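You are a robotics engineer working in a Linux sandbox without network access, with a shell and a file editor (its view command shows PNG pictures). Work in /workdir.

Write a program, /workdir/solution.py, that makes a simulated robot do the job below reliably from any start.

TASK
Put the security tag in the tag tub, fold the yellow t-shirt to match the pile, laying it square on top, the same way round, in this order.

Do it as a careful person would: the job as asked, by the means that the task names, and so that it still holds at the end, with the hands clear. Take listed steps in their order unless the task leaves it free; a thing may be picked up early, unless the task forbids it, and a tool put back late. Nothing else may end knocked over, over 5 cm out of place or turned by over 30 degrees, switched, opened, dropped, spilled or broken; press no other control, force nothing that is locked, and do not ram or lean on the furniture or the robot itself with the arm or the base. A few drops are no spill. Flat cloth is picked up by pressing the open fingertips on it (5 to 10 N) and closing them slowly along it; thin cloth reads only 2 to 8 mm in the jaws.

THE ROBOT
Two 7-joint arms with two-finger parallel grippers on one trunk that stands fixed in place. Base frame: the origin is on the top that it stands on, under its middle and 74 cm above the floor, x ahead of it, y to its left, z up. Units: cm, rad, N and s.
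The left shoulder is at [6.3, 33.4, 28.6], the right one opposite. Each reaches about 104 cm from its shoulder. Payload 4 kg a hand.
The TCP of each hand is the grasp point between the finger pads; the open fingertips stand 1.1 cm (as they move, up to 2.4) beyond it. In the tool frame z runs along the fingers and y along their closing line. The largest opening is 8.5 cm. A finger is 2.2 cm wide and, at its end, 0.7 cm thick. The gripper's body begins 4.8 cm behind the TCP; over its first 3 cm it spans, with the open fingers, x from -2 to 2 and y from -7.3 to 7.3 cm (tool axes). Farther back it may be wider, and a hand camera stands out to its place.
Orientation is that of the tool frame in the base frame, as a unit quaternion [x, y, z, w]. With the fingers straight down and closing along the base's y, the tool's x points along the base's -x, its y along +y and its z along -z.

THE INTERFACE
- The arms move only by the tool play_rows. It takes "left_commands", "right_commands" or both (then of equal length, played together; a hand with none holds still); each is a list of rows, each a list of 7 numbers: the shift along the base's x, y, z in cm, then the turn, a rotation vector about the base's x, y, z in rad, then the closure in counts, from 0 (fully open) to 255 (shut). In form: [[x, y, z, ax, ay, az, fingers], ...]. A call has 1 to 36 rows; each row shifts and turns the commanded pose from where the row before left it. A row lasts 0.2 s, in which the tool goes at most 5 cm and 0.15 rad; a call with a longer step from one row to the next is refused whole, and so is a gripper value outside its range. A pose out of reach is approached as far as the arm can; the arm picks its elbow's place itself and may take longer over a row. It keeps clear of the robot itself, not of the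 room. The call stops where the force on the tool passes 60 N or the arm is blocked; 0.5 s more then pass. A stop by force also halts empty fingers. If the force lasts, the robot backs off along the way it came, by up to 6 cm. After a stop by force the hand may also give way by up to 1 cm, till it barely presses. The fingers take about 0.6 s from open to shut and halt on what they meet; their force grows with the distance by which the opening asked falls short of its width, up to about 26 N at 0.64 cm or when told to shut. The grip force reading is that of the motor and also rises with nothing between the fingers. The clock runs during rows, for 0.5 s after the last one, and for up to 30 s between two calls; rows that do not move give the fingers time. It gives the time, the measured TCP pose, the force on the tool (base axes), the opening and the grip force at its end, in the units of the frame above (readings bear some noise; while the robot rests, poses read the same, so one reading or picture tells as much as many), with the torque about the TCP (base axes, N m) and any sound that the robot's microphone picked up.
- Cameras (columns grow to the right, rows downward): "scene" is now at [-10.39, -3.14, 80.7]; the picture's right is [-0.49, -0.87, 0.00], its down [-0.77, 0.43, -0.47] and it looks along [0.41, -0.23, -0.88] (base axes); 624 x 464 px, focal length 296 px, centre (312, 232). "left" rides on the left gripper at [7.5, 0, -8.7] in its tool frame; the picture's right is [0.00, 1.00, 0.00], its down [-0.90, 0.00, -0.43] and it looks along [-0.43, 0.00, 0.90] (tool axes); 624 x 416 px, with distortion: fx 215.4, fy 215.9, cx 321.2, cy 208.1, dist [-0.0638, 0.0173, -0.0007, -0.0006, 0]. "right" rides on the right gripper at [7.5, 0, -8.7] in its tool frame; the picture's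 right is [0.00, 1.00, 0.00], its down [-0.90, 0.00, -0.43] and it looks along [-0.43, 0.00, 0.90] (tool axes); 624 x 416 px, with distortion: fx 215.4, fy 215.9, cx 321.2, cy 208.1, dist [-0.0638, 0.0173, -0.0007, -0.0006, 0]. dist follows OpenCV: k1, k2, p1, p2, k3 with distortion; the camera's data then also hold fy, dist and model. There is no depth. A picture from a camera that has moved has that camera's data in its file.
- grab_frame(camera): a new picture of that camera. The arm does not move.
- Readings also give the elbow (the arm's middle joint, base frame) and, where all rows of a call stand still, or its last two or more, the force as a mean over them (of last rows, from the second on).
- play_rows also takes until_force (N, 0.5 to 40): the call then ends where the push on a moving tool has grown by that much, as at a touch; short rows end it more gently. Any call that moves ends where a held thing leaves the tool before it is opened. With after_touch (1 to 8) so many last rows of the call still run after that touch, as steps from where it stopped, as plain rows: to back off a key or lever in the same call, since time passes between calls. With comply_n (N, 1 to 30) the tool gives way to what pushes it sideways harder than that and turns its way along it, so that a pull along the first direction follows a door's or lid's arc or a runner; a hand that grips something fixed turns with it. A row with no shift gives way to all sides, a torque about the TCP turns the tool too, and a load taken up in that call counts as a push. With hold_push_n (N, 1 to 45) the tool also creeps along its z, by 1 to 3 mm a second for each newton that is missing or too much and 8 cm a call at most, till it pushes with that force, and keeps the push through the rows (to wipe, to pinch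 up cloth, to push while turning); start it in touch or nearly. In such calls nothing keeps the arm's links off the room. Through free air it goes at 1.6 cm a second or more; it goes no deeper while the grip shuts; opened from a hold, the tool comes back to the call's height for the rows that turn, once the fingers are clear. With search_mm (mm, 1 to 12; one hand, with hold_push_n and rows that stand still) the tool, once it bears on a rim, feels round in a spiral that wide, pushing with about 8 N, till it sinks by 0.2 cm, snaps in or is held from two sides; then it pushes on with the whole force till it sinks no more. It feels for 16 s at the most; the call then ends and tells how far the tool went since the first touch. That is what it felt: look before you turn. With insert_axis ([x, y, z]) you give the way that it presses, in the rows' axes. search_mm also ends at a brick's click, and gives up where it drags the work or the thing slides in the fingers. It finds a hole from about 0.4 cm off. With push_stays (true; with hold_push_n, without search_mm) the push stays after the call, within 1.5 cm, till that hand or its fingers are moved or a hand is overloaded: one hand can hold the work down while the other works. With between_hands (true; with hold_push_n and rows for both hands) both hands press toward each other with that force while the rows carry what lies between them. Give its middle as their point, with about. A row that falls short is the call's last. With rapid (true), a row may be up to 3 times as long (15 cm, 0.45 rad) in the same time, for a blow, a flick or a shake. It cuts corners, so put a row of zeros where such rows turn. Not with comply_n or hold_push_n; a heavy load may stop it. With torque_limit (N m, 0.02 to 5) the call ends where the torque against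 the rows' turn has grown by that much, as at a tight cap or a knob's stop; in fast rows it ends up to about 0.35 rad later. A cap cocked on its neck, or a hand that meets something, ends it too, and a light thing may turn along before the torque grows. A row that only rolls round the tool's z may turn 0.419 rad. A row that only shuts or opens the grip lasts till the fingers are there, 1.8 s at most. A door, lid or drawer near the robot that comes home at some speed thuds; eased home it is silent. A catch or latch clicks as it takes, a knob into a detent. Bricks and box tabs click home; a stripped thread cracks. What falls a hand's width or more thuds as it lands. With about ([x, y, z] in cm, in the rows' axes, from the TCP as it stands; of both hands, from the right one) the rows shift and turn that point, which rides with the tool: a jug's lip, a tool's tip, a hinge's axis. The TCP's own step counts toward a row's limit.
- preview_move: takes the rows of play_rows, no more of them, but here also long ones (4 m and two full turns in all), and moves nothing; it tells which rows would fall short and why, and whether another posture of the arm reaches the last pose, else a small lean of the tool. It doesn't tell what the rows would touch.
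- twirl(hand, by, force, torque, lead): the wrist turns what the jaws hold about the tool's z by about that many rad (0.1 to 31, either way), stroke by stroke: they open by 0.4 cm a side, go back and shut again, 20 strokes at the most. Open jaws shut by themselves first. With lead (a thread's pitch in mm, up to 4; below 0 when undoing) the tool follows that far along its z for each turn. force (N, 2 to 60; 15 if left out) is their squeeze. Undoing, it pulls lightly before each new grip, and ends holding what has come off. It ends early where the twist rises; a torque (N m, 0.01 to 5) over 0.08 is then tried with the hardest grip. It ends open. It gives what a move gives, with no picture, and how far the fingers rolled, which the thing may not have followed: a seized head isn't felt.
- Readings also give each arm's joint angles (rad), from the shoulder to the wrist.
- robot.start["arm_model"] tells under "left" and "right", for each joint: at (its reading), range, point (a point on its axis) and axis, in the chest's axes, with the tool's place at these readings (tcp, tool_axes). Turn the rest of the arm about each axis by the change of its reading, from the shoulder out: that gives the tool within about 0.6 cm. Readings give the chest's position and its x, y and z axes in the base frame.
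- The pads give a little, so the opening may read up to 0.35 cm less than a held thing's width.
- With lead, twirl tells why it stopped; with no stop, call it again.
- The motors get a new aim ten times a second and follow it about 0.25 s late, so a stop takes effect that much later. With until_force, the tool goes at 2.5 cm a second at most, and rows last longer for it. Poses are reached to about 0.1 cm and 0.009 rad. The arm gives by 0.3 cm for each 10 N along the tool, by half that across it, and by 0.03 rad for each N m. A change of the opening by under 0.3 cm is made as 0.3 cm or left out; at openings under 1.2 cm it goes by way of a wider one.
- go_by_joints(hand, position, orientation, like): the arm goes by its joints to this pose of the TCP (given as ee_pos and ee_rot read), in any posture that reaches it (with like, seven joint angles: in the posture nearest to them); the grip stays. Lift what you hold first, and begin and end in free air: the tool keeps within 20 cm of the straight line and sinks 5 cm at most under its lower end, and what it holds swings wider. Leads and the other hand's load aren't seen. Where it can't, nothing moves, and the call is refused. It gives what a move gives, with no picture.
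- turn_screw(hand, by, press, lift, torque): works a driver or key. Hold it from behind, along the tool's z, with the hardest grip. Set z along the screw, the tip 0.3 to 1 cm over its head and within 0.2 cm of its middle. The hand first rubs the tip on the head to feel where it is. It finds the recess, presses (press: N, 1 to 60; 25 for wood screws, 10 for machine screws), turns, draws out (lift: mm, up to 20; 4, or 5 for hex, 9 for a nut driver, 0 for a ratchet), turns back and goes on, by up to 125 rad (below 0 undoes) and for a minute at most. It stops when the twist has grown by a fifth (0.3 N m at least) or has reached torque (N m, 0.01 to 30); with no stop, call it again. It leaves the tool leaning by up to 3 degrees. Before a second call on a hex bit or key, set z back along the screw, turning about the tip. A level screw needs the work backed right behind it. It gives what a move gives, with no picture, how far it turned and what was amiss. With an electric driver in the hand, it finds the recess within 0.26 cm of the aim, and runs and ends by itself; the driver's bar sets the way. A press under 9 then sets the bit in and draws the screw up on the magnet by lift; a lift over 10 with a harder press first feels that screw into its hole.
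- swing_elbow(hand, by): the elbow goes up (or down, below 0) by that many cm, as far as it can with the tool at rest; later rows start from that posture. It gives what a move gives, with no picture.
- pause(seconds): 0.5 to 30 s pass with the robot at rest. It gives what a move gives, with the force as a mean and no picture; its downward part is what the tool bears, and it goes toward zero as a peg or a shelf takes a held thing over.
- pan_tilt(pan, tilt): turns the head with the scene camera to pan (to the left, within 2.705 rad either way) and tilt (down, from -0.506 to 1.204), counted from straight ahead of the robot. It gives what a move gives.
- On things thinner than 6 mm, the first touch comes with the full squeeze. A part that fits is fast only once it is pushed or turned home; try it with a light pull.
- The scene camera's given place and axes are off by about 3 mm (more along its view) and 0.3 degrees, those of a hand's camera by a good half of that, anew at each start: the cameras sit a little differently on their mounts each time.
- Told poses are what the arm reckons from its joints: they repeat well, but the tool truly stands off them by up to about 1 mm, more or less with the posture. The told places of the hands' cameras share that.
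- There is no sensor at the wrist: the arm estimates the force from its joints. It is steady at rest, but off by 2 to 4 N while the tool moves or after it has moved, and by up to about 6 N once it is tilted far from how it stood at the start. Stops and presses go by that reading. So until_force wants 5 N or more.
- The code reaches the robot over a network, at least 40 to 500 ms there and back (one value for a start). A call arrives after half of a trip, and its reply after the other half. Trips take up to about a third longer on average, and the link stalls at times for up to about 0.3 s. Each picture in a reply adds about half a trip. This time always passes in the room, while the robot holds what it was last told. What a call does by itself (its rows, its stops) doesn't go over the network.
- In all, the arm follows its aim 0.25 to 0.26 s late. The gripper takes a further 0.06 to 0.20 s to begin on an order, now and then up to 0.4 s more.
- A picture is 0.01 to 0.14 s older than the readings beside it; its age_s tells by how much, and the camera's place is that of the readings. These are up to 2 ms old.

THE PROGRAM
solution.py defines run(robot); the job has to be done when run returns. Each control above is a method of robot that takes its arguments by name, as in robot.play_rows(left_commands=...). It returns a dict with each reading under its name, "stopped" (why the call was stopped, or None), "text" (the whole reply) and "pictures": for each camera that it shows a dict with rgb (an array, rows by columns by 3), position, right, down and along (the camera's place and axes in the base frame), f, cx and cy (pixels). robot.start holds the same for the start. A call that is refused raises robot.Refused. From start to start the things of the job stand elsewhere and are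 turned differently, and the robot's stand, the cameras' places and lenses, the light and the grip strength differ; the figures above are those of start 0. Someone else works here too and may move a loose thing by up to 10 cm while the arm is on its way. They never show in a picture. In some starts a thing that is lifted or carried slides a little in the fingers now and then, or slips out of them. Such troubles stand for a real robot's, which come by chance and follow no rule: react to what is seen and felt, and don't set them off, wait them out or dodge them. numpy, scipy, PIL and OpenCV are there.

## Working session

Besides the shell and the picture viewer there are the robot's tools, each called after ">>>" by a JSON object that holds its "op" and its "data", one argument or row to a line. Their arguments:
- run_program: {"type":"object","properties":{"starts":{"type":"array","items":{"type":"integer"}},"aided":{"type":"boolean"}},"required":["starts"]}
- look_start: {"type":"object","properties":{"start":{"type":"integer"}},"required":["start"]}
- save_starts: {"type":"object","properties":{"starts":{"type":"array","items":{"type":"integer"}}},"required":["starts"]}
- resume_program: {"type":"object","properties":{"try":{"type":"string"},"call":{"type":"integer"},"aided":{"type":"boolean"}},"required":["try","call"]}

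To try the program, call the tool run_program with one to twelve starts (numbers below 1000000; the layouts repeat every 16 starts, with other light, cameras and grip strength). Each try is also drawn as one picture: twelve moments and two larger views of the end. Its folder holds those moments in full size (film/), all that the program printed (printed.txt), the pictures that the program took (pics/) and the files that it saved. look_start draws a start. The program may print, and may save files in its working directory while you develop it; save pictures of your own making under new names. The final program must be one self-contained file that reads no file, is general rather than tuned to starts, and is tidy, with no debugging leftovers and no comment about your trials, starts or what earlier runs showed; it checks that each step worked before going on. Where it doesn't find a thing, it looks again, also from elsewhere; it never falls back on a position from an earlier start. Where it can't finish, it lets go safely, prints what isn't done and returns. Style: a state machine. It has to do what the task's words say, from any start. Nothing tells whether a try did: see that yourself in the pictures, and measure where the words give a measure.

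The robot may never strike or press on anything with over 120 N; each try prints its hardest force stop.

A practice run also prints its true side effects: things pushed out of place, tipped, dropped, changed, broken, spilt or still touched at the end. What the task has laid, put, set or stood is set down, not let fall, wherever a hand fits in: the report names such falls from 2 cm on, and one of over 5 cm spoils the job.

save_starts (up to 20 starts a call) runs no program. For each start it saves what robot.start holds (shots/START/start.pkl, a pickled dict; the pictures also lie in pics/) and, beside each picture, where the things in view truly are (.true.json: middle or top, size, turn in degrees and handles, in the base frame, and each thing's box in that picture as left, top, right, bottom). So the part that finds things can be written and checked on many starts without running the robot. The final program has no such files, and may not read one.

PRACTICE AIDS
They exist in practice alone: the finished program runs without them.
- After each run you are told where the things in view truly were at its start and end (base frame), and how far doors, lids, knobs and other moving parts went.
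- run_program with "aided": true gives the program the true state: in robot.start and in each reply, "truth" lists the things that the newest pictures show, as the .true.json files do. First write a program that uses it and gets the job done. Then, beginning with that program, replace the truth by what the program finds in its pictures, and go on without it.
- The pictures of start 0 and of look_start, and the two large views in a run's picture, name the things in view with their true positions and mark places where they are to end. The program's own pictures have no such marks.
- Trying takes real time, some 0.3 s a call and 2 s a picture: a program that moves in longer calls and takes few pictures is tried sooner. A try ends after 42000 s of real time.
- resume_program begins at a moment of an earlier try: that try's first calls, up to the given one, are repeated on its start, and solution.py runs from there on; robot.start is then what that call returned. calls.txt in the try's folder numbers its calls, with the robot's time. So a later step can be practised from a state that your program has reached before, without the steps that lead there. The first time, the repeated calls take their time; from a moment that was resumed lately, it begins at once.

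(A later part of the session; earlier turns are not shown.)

View /workdir/v/m.png

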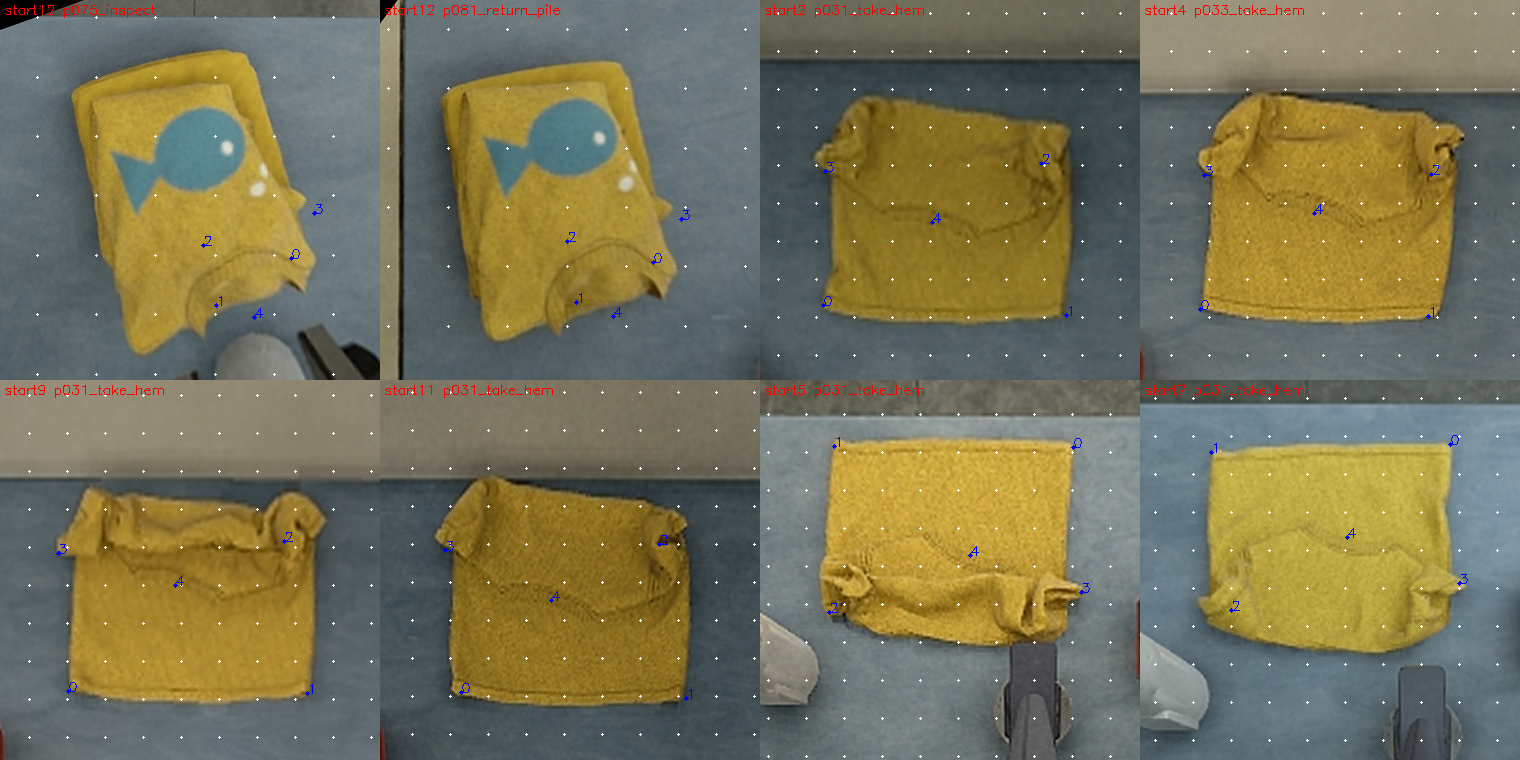

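```bash
cd /workdir; ls; wc -l src/*.py dev/*.py; cat mk.sh; cat src/a_base.py
```

```text
cam.py
crop.py
dev
hangv.py
mk.sh
mont.py
ov.py
pics
runs
shots
solution.py
src
stage.py
start0
v
   363 src/a_base.py
   229 src/b_see.py
   563 src/c_job.py
    16 dev/d1.py
     2 dev/d2.py
    18 dev/e1.py
    14 dev/e2.py
    18 dev/e3.py
    12 dev/e4.py
    33 dev/e5.py
    50 dev/e6.py
   139 dev/e7.py
   157 dev/e8.py
    13 dev/e9.py
   165 dev/lib0.py
   179 dev/lib1.py
     9 dev/mkvar.py
    73 dev/mock.py
    76 dev/spy.py
    26 dev/t_heap.py
    34 dev/t_see.py
  2189 total
#!/bin/bash
cd /workdir
cat src/a_base.py src/b_see.py src/c_job.py > solution.py
if [ -n "$1" ]; then cat dev/spy.py dev/$1.py >> solution.py; fi
"""Puts the security tag in its tub, then folds the t-shirt and lays it on the pile.

Lengths are in cm and angles in degrees, in the base frame. A hand's pose is told by the place of
its closed fingertips, its yaw (the way along the width of the pads, at right angles to the closing
line) and its lean (the way in which the fingers point away from straight down).
"""
from collections import Counter
from dataclasses import dataclass

import cv2
import numpy as np
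from scipy.optimize import least_squares
from scipy.spatial.transform import Rotation

HANDS = ('left', 'right')
SIDE = {'left': 1, 'right': -1}
OTHER = {'left': 'right', 'right': 'left'}
ACROSS = np.array([0.0, 1.0])

# The robot.
SHOULDER = {hand: np.array([6.0, 33.0 * SIDE[hand], 28.6]) for hand in HANDS}
TIP = 2.4                       # closed fingertips beyond the TCP
WRIST = 33.35                   # wrist centre behind the closed fingertips
UPPER_ARM, FOREARM = 42.1, 31.4
SPAN = (26.5, 70.0)             # usable distance from shoulder to wrist
CAMERA = (7.5, 0.0, -11.1)      # a hand's camera, from the closed fingertips
TWIST = 122.0                   # usable yaw to either side of the wrist's middle
MAST_RADIUS, ARM_RADIUS = 5.5, 5.5
# Balls (x, y, z from the fingertips, radius) that cover hand, camera and wrist.
HAND_BALLS = np.array([[0, 4.5, -7, 2.3], [0, -4.5, -7, 2.3], [0, 0, -13, 4.5], [7.5, 0, -11, 2.8],
                       [-6, 0, -12, 2.0], [0, 0, -20, 4.7], [5.5, 0, -20, 3.5], [0, 0, -27, 4.7]])

# The things: the corners of one half of the outline, along and across, and the height.
TAG_SHAPE = ([(-2.7, 1.0), (2.7, 1.0)], 1.5)
TUB_SHAPE = ([(-5.4, 4.6), (-4.6, 5.4), (4.6, 5.4), (5.4, 4.6)], 5.0)
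PILE_SHAPE = ([(-10.3, 7.4), (-9.4, 8.3), (8.6, 8.5), (10.9, 4.9)], 6.3)
PILE_LENGTH, PILE_WIDTH, PILE_TOP = 21.0, 17.0, PILE_SHAPE[1]


class Trouble(Exception):
    """A move did not end where it was meant to."""


# ---------------------------------------------------------------- geometry

def wrap(angle):
    return (angle + 180.0) % 360.0 - 180.0


def unit(angle):
    return np.stack([np.cos(np.radians(angle)), np.sin(np.radians(angle))], -1)


def heading(vector):
    vector = np.asarray(vector)
    return np.degrees(np.arctan2(vector[..., 1], vector[..., 0]))


def norm(vector):
    return np.linalg.norm(vector, axis=-1)


def excess(value):
    return np.maximum(value, 0.0)


def tilting(lean):
    lean = np.radians(lean)
    return Rotation.from_rotvec(np.stack([lean[..., 1], -lean[..., 0], 0 * lean[..., 0]], -1))


def orientation(yaw, lean):
    return tilting(lean) * Rotation.from_euler('z', yaw, degrees=True) * Rotation.from_quat([0, 1, 0, 0])


def yaw_and_lean(rotation):
    axis = rotation.apply([0, 0, 1])
    lean = unit(heading(axis)) * np.degrees(np.arccos(np.clip(-axis[2], -1, 1)))
    return np.degrees((orientation(0, lean).inv() * rotation).as_rotvec()[2]) * -1, lean


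def finger_axis(lean):
    lean = np.radians(lean)
    angle = norm(lean)[..., None]
    return np.concatenate([lean * np.sinc(angle / np.pi), -np.cos(angle)], -1)


def closure(opening):
    """Gripper counts for an opening; 0 shuts with full force."""
    if opening <= 0:
        return 255
    return float(np.interp(opening, [0, 2.7, 4.5, 5.2, 8.5], [228, 172, 120, 100, 0]))


def shortening(opening):
    """How far the fingertips draw back as they open."""
    return float(np.interp(opening, [0, 2, 3.5, 5.2, 7, 8.5], [0, 0.02, 0.1, 0.3, 0.75, 1.3]))


# ---------------------------------------------------------------- reach

LEANS = np.array([(a, b) for a in range(-72, 73, 2) for b in range(-72, 73, 2) if np.hypot(a, b) <= 72], float)


def middle_yaw(hand, tip, lean):
    """The yaw at which the last joint stands in the middle of its range."""
    wrist = np.asarray(tip[:3], float) - WRIST * finger_axis(lean)
    return heading(wrist - SHOULDER[hand]) + 180.0


def strain(hand, tip, leans, roomy=False):
    """For each lean, by how much the arm would be out of reach or too near to the robot itself.

    With `roomy` the upper arm also keeps from standing upright, where the arm may change its posture.
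    """
    shoulder = SHOULDER[hand]
    axes = finger_axis(leans)
    wrists = tip - WRIST * axes
    span = norm(wrists - shoulder)
    total = excess(SPAN[0] - span) + excess(span - SPAN[1])
    if roomy:
        total += excess(FOREARM + 5 - norm(wrists - shoulder - (0, 0, UPPER_ARM)))
    for back, radius in ((6, 4), (12, 6), (20, 6), (27, 5), (WRIST, 5.5)):
        spots = tip - back * axes
        own = np.hypot(norm(spots[:, :2] - shoulder[:2]), excess(spots[:, 2] - 33))
        other = norm(spots[:, :2] - SHOULDER[OTHER[hand]][:2])
        total += excess(radius + MAST_RADIUS + 0.5 - norm(spots[:, :2]))
        total += excess(radius + ARM_RADIUS + 0.5 - own) + excess(radius + ARM_RADIUS + 2 - other)
    arm = wrists[:, :2] - shoulder[:2]
    share = np.clip(-(arm @ shoulder[:2]) / np.maximum(norm(arm) ** 2, 1e-6), 0, 1)
    total += excess(2 * MAST_RADIUS - norm(shoulder[:2] + share[:, None] * arm))
    return total + 20 * ((wrists[:, 0] < shoulder[0]) & (wrists[:, 1] * SIDE[hand] < 0))


def reachable_lean(hand, tip, wish=(0, 0), stiff=None, roomy=False):
    """The lean nearest to the wish that the arm can take; changes along the heading `stiff` count more."""
    wish = np.asarray(wish, float)
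    leans = np.vstack([wish, LEANS])
    cost = norm(leans - wish) + 40 * strain(hand, np.asarray(tip[:3], float), leans, roomy)
    if stiff is not None:
        cost += 3 * np.abs((leans - wish) @ unit(stiff))
    return leans[np.argmin(cost)]


def easier_yaw(hand, tip, yaw, lean=None):
    """Of a yaw and its opposite, the one that twists the wrist less."""
    middle = middle_yaw(hand, tip, reachable_lean(hand, tip) if lean is None else lean)
    return middle + wrap(2 * (yaw - middle)) / 2


def plan_grip(hand, tip, yaws, posts=()):
    """The cheapest (cost, yaw, lean) for the fingertips at `tip`, clear of posts (xy, radius, height)."""
    tip = np.asarray(tip, float)
    posts = [((0, 0), MAST_RADIUS, 99), *((SHOULDER[h][:2], ARM_RADIUS, 35) for h in HANDS), *posts]
    leans = LEANS[norm(LEANS) <= 52]
    base = norm(leans) + 40 * strain(hand, tip, leans)
    middle = middle_yaw(hand, tip, leans)
    plans = []
    for yaw in yaws:
        twist = np.abs(wrap(yaw - middle))
        cost = base + 2 * np.abs(leans @ unit(yaw + 90)) + 0.05 * twist + 3 * excess(twist - TWIST)
        balls = tip + np.einsum('nij,kj->nki', orientation(yaw, leans).as_matrix(), HAND_BALLS[:, :3])
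        radii = HAND_BALLS[:, 3] + 1.0
        cost += 20 * excess(radii - balls[..., 2]).sum(1)
        for centre, radius, height in posts:
            gap = np.hypot(excess(norm(balls[..., :2] - centre) - radius), excess(balls[..., 2] - height))
            cost += 20 * excess(radii - gap).sum(1)
        plans.append((cost.min(), yaw, leans[np.argmin(cost)]))
    return min(plans, key=lambda plan: plan[0])


def doorway(hand, state):
    """The nearest state in front of the mast and the arms' bases, where a hand has room to turn."""
    state = state.copy()
    if state[0] < 22:
        out = state[1] * SIDE[hand]
        limit = 16 + 2 * excess(state[0] - 8)
        out = max(out, 56) if out > 33 else np.clip(out, -limit, limit)
        state[:2] = 32 if 0 < out < 33 else 24, out * SIDE[hand]
    return state


def route(hand, start, end):
    """States that lead over the things, on an arc round the shoulder."""
    lifted = [np.array([*state[:2], max(state[2], 15), *state[3:]]) for state in (start, end)]
    if norm(end[:2] - start[:2]) < 12 and abs(end[3] - start[3]) < 20:
        return [start, lifted[0], *[lifted[1]] * 10, end]
    pivot = SHOULDER[hand][:2]
    first, last = (doorway(hand, state) for state in lifted)
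    polar = np.array([(norm(state[:2] - pivot), heading(state[:2] - pivot)) for state in (first, last)])
    arc = []
    for share in np.linspace(0, 1, 5):
        state = first + share * (last - first)
        radius, bearing = polar[0] + share * (polar[1] - polar[0])
        bulge = min(1.0, norm(last[:2] - first[:2]) * min(share, 1 - share) / 12)
        state[:2] = pivot + (radius + bulge * (np.clip(radius, 40, 46) - radius)) * unit(bearing)
        state[4:6] = reachable_lean(hand, state, state[4:6], roomy=True)
        middle = middle_yaw(hand, state, state[4:6])
        state[3] = middle + np.clip(state[3] - middle, -TWIST - 20, TWIST + 20)
        arc.append(state)
    out, back = np.linspace(lifted[0], arc[0], 4)[1:-1], np.linspace(arc[-1], lifted[1], 4)[1:-1]
    for state in (*out, *back):
        state[4:6] = reachable_lean(hand, state, state[4:6])
    return [start, lifted[0], *out, *arc, *back, lifted[1], end]


# ---------------------------------------------------------------- motion

@dataclass
class To:
    """A waypoint; what is left out stays as it is. The lean is a wish unless `exact` is set."""
    at: object = None
    z: float = None
    by: object = None
    yaw: float = None
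    lean: object = None
    opening: float = None
    exact: bool = False


class Arms:
    """Moves the hands along waypoints. A state is [x, y, z, yaw, lean x, lean y, closure]."""

    def __init__(self, robot):
        self.robot = robot
        self.reading = dict(robot.start)
        self.state, self.wish = {}, {}
        for hand in HANDS:
            gripping = self.reading[hand + '_finger_force'] > 15
            self.state[hand] = np.array([*self.pose(hand), closure(0 if gripping else self.opening(hand))])
            self.wish[hand] = self.state[hand][4:6].copy()

    def call(self, control, **arguments):
        reply = getattr(self.robot, control)(**arguments)
        self.reading.update(reply)
        return reply

    def opening(self, hand):
        return self.reading[hand + '_grip_width']

    def tip(self, hand):
        return self.state[hand][:3].copy()

    def yaw(self, hand):
        return self.state[hand][3]

    def lean(self, hand):
        return self.state[hand][4:6].copy()

    def pose(self, hand):
        """The measured pose, with the yaw counted on as far as the wrist is wound."""
        yaw, lean = yaw_and_lean(Rotation.from_quat(self.reading[hand + '_ee_rot']))
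        tip = np.array(self.reading[hand + '_ee_pos']) + TIP * finger_axis(lean)
        wound = middle_yaw(hand, tip, lean) - SIDE[hand] * np.degrees(self.reading[hand + '_joint angles'][6])
        return np.array([*tip, wound + wrap(yaw - wound), *lean])

    def targets(self, hand, waypoints):
        states = [self.state[hand].copy()]
        for point in waypoints:
            state = states[-1].copy()
            if point.at is not None:
                state[:len(point.at)] = point.at
            if point.z is not None:
                state[2] = point.z
            if point.by is not None:
                state[:3] += point.by
            if point.lean is not None:
                state[4:6] = self.wish[hand] = np.array(point.lean, float)
            if not point.exact:
                state[4:6] = reachable_lean(hand, state, self.wish[hand])
            if point.yaw is not None:
                middle = middle_yaw(hand, state, state[4:6])
                state[3] = middle + wrap(point.yaw - middle)
            if point.opening is not None:
                state[6] = closure(point.opening)
            states.append(state)
        return states

    @staticmethod
    def rows(states):
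        turns = [orientation(state[3], state[4:6]) for state in states]
        places = [state[:3] - TIP * finger_axis(state[4:6]) for state in states]
        return [[*map(float, places[i] - places[i - 1]), *map(float, (turns[i] * turns[i - 1].inv()).as_rotvec()),
                 int(round(states[i][6]))] for i in range(1, len(states))]

    def move(self, paths, **settings):
        """Plays the hands' waypoints together."""
        self.follow({hand: self.targets(hand, path) for hand, path in paths.items()}, **settings)

    def follow(self, targets, step=4.5, least=1, **options):
        """Plays the hands' states together, with at most `step` cm a row and at least `least` rows a leg."""
        legs = max(map(len, targets.values())) - 1
        steps, counts = np.broadcast_to(step, legs), np.broadcast_to(least, legs)
        tracks = {hand: [states[0]] for hand, states in targets.items()}
        for leg in range(legs):
            ends = {hand: (states[min(leg, len(states) - 1)], states[min(leg + 1, len(states) - 1)])
                    for hand, states in targets.items()}
            count = max(counts[leg], *(int(np.ceil(max(norm(b[:3] - a[:3]) / steps[leg], norm(b[3:6] - a[3:6]) / 8.4,
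                                                       abs(b[6] - a[6]) / 255) - 1e-6))
                                       for a, b in ends.values()))
            while count:
                parts = {hand: list(np.linspace(a, b, count + 1)) for hand, (a, b) in ends.items()}
                if all(norm(row[:3]) < 4.95 and norm(row[3:6]) < 0.149
                       for part in parts.values() for row in self.rows(part)):
                    for hand, part in parts.items():
                        tracks[hand] += part[1:]
                    break
                count += 1
        total = max(map(len, tracks.values())) - 1
        for first in range(0, total, 36):
            self.play({hand: track[first:first + 37] for hand, track in tracks.items()}, options)

    def play(self, tracks, options):
        reply = self.call('play_rows', **{hand + '_commands': self.rows(track) for hand, track in tracks.items()},
                          **options)
        misses = []
        for hand, track in tracks.items():
            state, pose = track[-1].copy(), self.pose(hand)
            miss = norm(state[:3] - pose[:3])
            pressing = norm(self.reading[hand + '_force']) > 4
            if reply['stopped'] or miss > (1.5 if pressing else 0.4):
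                state[:6] = pose
            self.state[hand] = state
            misses.append(miss)
        if max(misses) > 2.5 or (reply['stopped'] and 'until_force' not in options):
            raise Trouble(reply['stopped'] or f'a hand stopped {max(misses):.1f} cm short')

    def go(self, hand, *waypoints, **settings):
        self.move({hand: waypoints}, **settings)

    def travel(self, goals):
        """Takes hands through free air to their goals, and leaves the arms in the plain elbow-up posture."""
        routes = {hand: route(hand, *self.targets(hand, [goal])) for hand, goal in goals.items()}
        try:
            self.follow(routes, step=4.9, least=0)
        except Trouble as trouble:
            print(f'going by the joints, since {trouble}')
        for hand, states in routes.items():
            self.settle(hand, states[-1])

    def settle(self, hand, state):
        """Goes to a state by the joints, unless the arm stands there in the plain posture."""
        middle = middle_yaw(hand, state, state[4:6])
        plain = -SIDE[hand] * np.radians([middle - 180, 0, 0, 0, 0, 0, state[3] - middle]) + (0, 0.4, 0, 1.6, 0, 1.1, 0)
        joints = self.reading[hand + '_joint angles']
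        arrived = norm(self.tip(hand) - state[:3]) < 1.5 and abs(self.yaw(hand) - state[3]) < 5
        if arrived and max(abs(joints[i] - plain[i]) for i in (0, 2)) < 1.5 and abs(joints[4]) < 2.0:
            return
        if not arrived and self.tip(hand)[2] < 12:
            self.go(hand, To(z=15, exact=True))
        try:
            self.call('go_by_joints', hand=hand, like=[float(v) for v in plain],
                      position=[float(v) for v in state[:3] - TIP * finger_axis(state[4:6])],
                      orientation=[float(v) for v in orientation(state[3], state[4:6]).as_quat()])
        except self.robot.Refused:
            if not arrived:
                raise
        self.state[hand][:6] = self.pose(hand)

    def look(self, camera, height=0.0):
        return View(self.call('grab_frame', camera=camera)['pictures'][camera], height)
```

```bash
cd /workdir; cat src/b_see.py
```

```text
# ---------------------------------------------------------------- seeing

CELL = 0.2
CELLS = np.stack(np.meshgrid(np.arange(-16, 72, CELL), np.arange(-86, 86, CELL), indexing='ij'), -1)


def disc(radius):
    return cv2.getStructuringElement(cv2.MORPH_ELLIPSE, (2 * round(radius / CELL) + 1,) * 2)


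def grown(mask, radius):
    return cv2.dilate(mask.astype(np.uint8), disc(radius)) > 0


def opened(mask, radius):
    return cv2.morphologyEx(mask.astype(np.uint8), cv2.MORPH_OPEN, disc(radius)) > 0


def closed(mask, radius):
    return cv2.morphologyEx(mask.astype(np.uint8), cv2.MORPH_CLOSE, disc(radius)) > 0


def area(mask):
    return np.count_nonzero(mask) * CELL ** 2


def filled(mask, convex=False):
    outlines = cv2.findContours(mask.astype(np.uint8), cv2.RETR_EXTERNAL, cv2.CHAIN_APPROX_SIMPLE)[0]
    if convex and outlines:
        outlines = [cv2.convexHull(np.vstack(outlines))]
    return cv2.drawContours(np.zeros(mask.shape, np.uint8), outlines, -1, 1, cv2.FILLED) > 0


def blobs(mask, smallest, largest=np.inf):
    """The connected parts of a mask whose area lies in a range, the biggest first."""
    _, labels, stats, _ = cv2.connectedComponentsWithStats(mask.astype(np.uint8))
    areas = stats[:, cv2.CC_STAT_AREA] * CELL ** 2
    return [labels == i for i in np.argsort(-areas) if i and smallest <= areas[i] <= largest]


def near(centre, radius):
    return norm(CELLS - np.asarray(centre)[:2]) <= radius


class View:
    """A picture cast onto a level plane, sorted into the colours of the things."""

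    def __init__(self, picture, height=0.0):
        self.picture, self.height = picture, height
        self.eye = np.array(picture['position'], float)
        rays = np.dstack([CELLS, np.full(CELLS.shape[:2], height)]) - self.eye
        depth = rays @ np.array(picture['along'])
        x, y = (rays @ np.array(picture[axis]) / np.maximum(depth, 1.0) for axis in ('right', 'down'))
        k1, k2, p1, p2, k3 = picture.get('dist', (0, 0, 0, 0, 0))
        square = np.minimum(x * x + y * y, 6.0)
        gain = 1 + k1 * square + k2 * square ** 2 + k3 * square ** 3
        x, y = (x * gain + 2 * p1 * x * y + p2 * (square + 2 * x * x),
                y * gain + 2 * p2 * x * y + p1 * (square + 2 * y * y))
        columns = (picture['cx'] + picture['f'] * x - 0.5).astype(np.float32)
        rows = (picture['cy'] + picture.get('fy', picture['f']) * y - 0.5).astype(np.float32)
        rgb = cv2.GaussianBlur(np.asarray(picture['rgb'], np.float32), (3, 3), 0.6)
        self.rgb = cv2.remap(rgb, columns, rows, cv2.INTER_LINEAR) * (depth > 1.0)[..., None]
        red, green, blue = np.moveaxis(self.rgb, -1, 0) + 1.0
        self.lit = self.rgb.max(-1) > 35
        self.bright = red
        self.blueness = np.log(blue / red)
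        self.red = self.lit & (green < 0.6 * red) & (blue < 0.6 * red)
        self.yellow = self.lit & (blue < 0.52 * red) & (green >= 0.6 * red) & (green < 1.1 * red)
        bluish = self.lit & (self.blueness > -0.05) & (CELLS[..., 0] > 0) & (CELLS[..., 0] < 38)
        self.table_blue = np.median(self.blueness[bluish]) if bluish.any() else 0.15
        self.table = self.lit & (self.blueness > self.table_blue - 0.11)

    def on_table(self, blob):
        """The share of a blob's surroundings that is table."""
        return self.table[grown(blob, 2.0) & ~filled(grown(blob, 1.0))].mean()

    def print_on(self, blob):
        """The blue print that a yellow blob shows."""
        return filled(blob) & self.lit & (self.blueness > 0.1)

    def lowered(self, points, z):
        """Where points that are seen on this plane lie if their height is z."""
        return self.eye[:2] + (points - self.eye[:2]) * (self.eye[2] - z) / (self.eye[2] - self.height)


@dataclass
class Box:
    centre: np.ndarray
    yaw: float
    misfit: float


def fit_box(view, blob, shape, yaws=range(0, 180, 30)):
    """The place at which an upright thing of that shape gives the outline of the blob."""
    half, height = shape
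    corners = np.vstack([half, np.array(half) * (1, -1)])
    ways = unit(np.arange(0, 360, 10))
    seen = (CELLS[blob] @ ways.T).max(0)
    eye = view.eye

    def misfit(pose):
        foot = pose[:2] + corners @ np.array([unit(pose[2]), unit(pose[2] + 90)])
        outline = np.vstack([eye[:2] + (foot - eye[:2]) * (eye[2] - view.height) / (eye[2] - z)
                             for z in (0, height)])
        return (outline @ ways.T).max(0) - seen

    middle = view.lowered(CELLS[blob].mean(0), height / 2)
    best = min((least_squares(misfit, [*middle, yaw], loss='soft_l1', f_scale=0.5, x_scale=[1, 1, 10])
                for yaw in yaws), key=lambda fit: fit.cost)
    return Box(best.x[:2], wrap(best.x[2]), float(np.sqrt(np.mean(best.fun ** 2))))


def best_of(boxes):
    return min((box for box in boxes if box is not None), key=lambda box: box.misfit, default=None)


def find_tub(view):
    shapes = [filled(blob, convex=True) for blob in blobs(closed(view.red, 0.6), 30, 600)]
    return best_of(fit_box(view, shape, TUB_SHAPE) for shape in shapes if view.on_table(shape) > 0.3)


def white_on_table(view):
    """What is both brighter and less blue than the table round it."""
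    small = cv2.resize(view.bright, None, fx=0.2, fy=0.2, interpolation=cv2.INTER_AREA)
    level = cv2.resize(cv2.medianBlur(np.clip(small, 0, 255).astype(np.uint8), 13), view.bright.shape[::-1])
    pale = (view.blueness < view.table_blue - 0.07) & (view.blueness > -0.45)
    return pale & (view.bright > 1.22 * level) & ~grown(view.red | view.yellow, 0.5)


def find_tag(view, within=None):
    """The white blob that is most like the tag: of its outline, bright, and with table all round it."""
    boxes = []
    for blob in blobs(closed(white_on_table(view), 0.4), 6, 45):
        if within is None or within[blob].any():
            contrast = view.bright[blob].mean() / view.bright[grown(blob, 2.0) & ~grown(blob, 1.0)].mean()
            box = fit_box(view, blob, TAG_SHAPE)
            box.misfit += 2 * (1 - view.on_table(blob)) + 2 * excess(1.5 - contrast)
            boxes.append(box)
    return best_of(box for box in boxes if box.misfit < 1.6)


def tub_holds_tag(view):
    for blob in blobs(closed(view.red, 0.6), 30, 600):
        inside = ~grown(~filled(blob, convex=True), 0.8)
        level = np.median(view.bright[blob])
        if blobs(opened(inside & (view.blueness > -0.45) & (view.bright > 0.7 * level), 0.5), 3.5, 40):
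            return True
    return False


def garments(view):
    """The yellow things on the table."""
    return [blob for blob in blobs(opened(closed(view.yellow, 0.4), 0.4), 60) if view.on_table(blob) > 0.25]


def find_pile(view):
    """The pile, with its yaw toward the collar, which lies opposite the print."""
    boxes = []
    for blob in garments(view):
        mark = view.print_on(blob)
        if area(mark) > 6:
            box = fit_box(view, blob, PILE_SHAPE)
            away = box.centre - view.lowered(CELLS[mark].mean(0), PILE_TOP)
            boxes.append(fit_box(view, blob, PILE_SHAPE, heading(away) + np.array([-20, 0, 20])))
    return best_of(boxes)


def find_shirt(view, pile):
    """The biggest yellow thing on the table other than the pile."""
    around = near(pile.centre, 7.0)
    return next((filled(blob) for blob in garments(view) if not blob[around].any()), None)


def find_ends(shirt):
    """The narrow ends that stick out of a heap, the longest first, each as (tip, heading inward)."""
    core = opened(shirt, 4.4)
    depth = cv2.distanceTransform((~core).astype(np.uint8), cv2.DIST_L2, 5) * CELL
    ends = []
    for lobe in blobs(shirt & (depth > 0.5), 1.5):
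        points, longest = CELLS[lobe], depth[lobe].max()
        outer = points[depth[lobe] > 0.6 * longest].mean(0)
        inward = heading(CELLS[shirt & near(outer, 6.0)].mean(0) - outer)
        behind = np.percentile((points - outer) @ unit(inward), 2)
        ends.append((longest * np.sqrt(area(lobe)), outer + behind * unit(inward), inward))
    return [end[1:] for end in sorted(ends, key=lambda end: -end[0])]


def front_edge(view, y):
    """How far ahead the table ends, or the end of the view."""
    band = np.abs(CELLS[0, :, 1] - y) < 25
    clear = view.lit & ~grown(view.yellow | view.red, 1.0)
    profile = np.ma.median(np.ma.masked_array(view.blueness, ~clear)[:, band], axis=1).filled(view.table_blue)
    reach = round(2.0 / CELL)
    fall = np.convolve(profile, [-1] * reach + [1] * reach, 'same') / reach
    xs = CELLS[:, 0, 0]
    fall[(xs < 30) | (xs > xs[-1] - 3)] = 0
    return xs[np.argmax(fall)] if fall.max() > 0.06 else xs[-1]


class Outline:
    """A shirt that lies along the lane: `down` runs from the collar, `across` from the neck's middle."""

    def __init__(self, mask, ahead):
        points = CELLS[mask]
        self.ahead = ahead
        along, across = points @ ahead, points @ ACROSS
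        chest = np.median(across[along > along.max() - 12])
        self.collar = np.percentile(along[np.abs(across - chest) < 5], 99.7)
        neck = across[(along > self.collar - 1.6) & (np.abs(across - chest) < 9)]
        self.middle = (neck.min() + neck.max()) / 2
        self.down, self.across = self.collar - along, across - self.middle

    def spot(self, across, down):
        return self.ahead * (self.collar - down) + ACROSS * (self.middle + across)

    def extreme(self, side, first, last, slant=0.0):
        """The outermost (across, down) on one side between two levels; `slant` favours the collar."""
        band = (self.down > first) & (self.down < last)
        if not band.any():
            return 0.0, first
        score = side * self.across[band] - slant * self.down[band]
        best = score > score.max() - 0.4
        return side * self.across[band][best].mean(), self.down[band][best].mean()

    def top(self, across):
        """The level at which the cloth begins."""
        return self.down[np.abs(self.across - across) < 0.8].min(initial=20.0)
```

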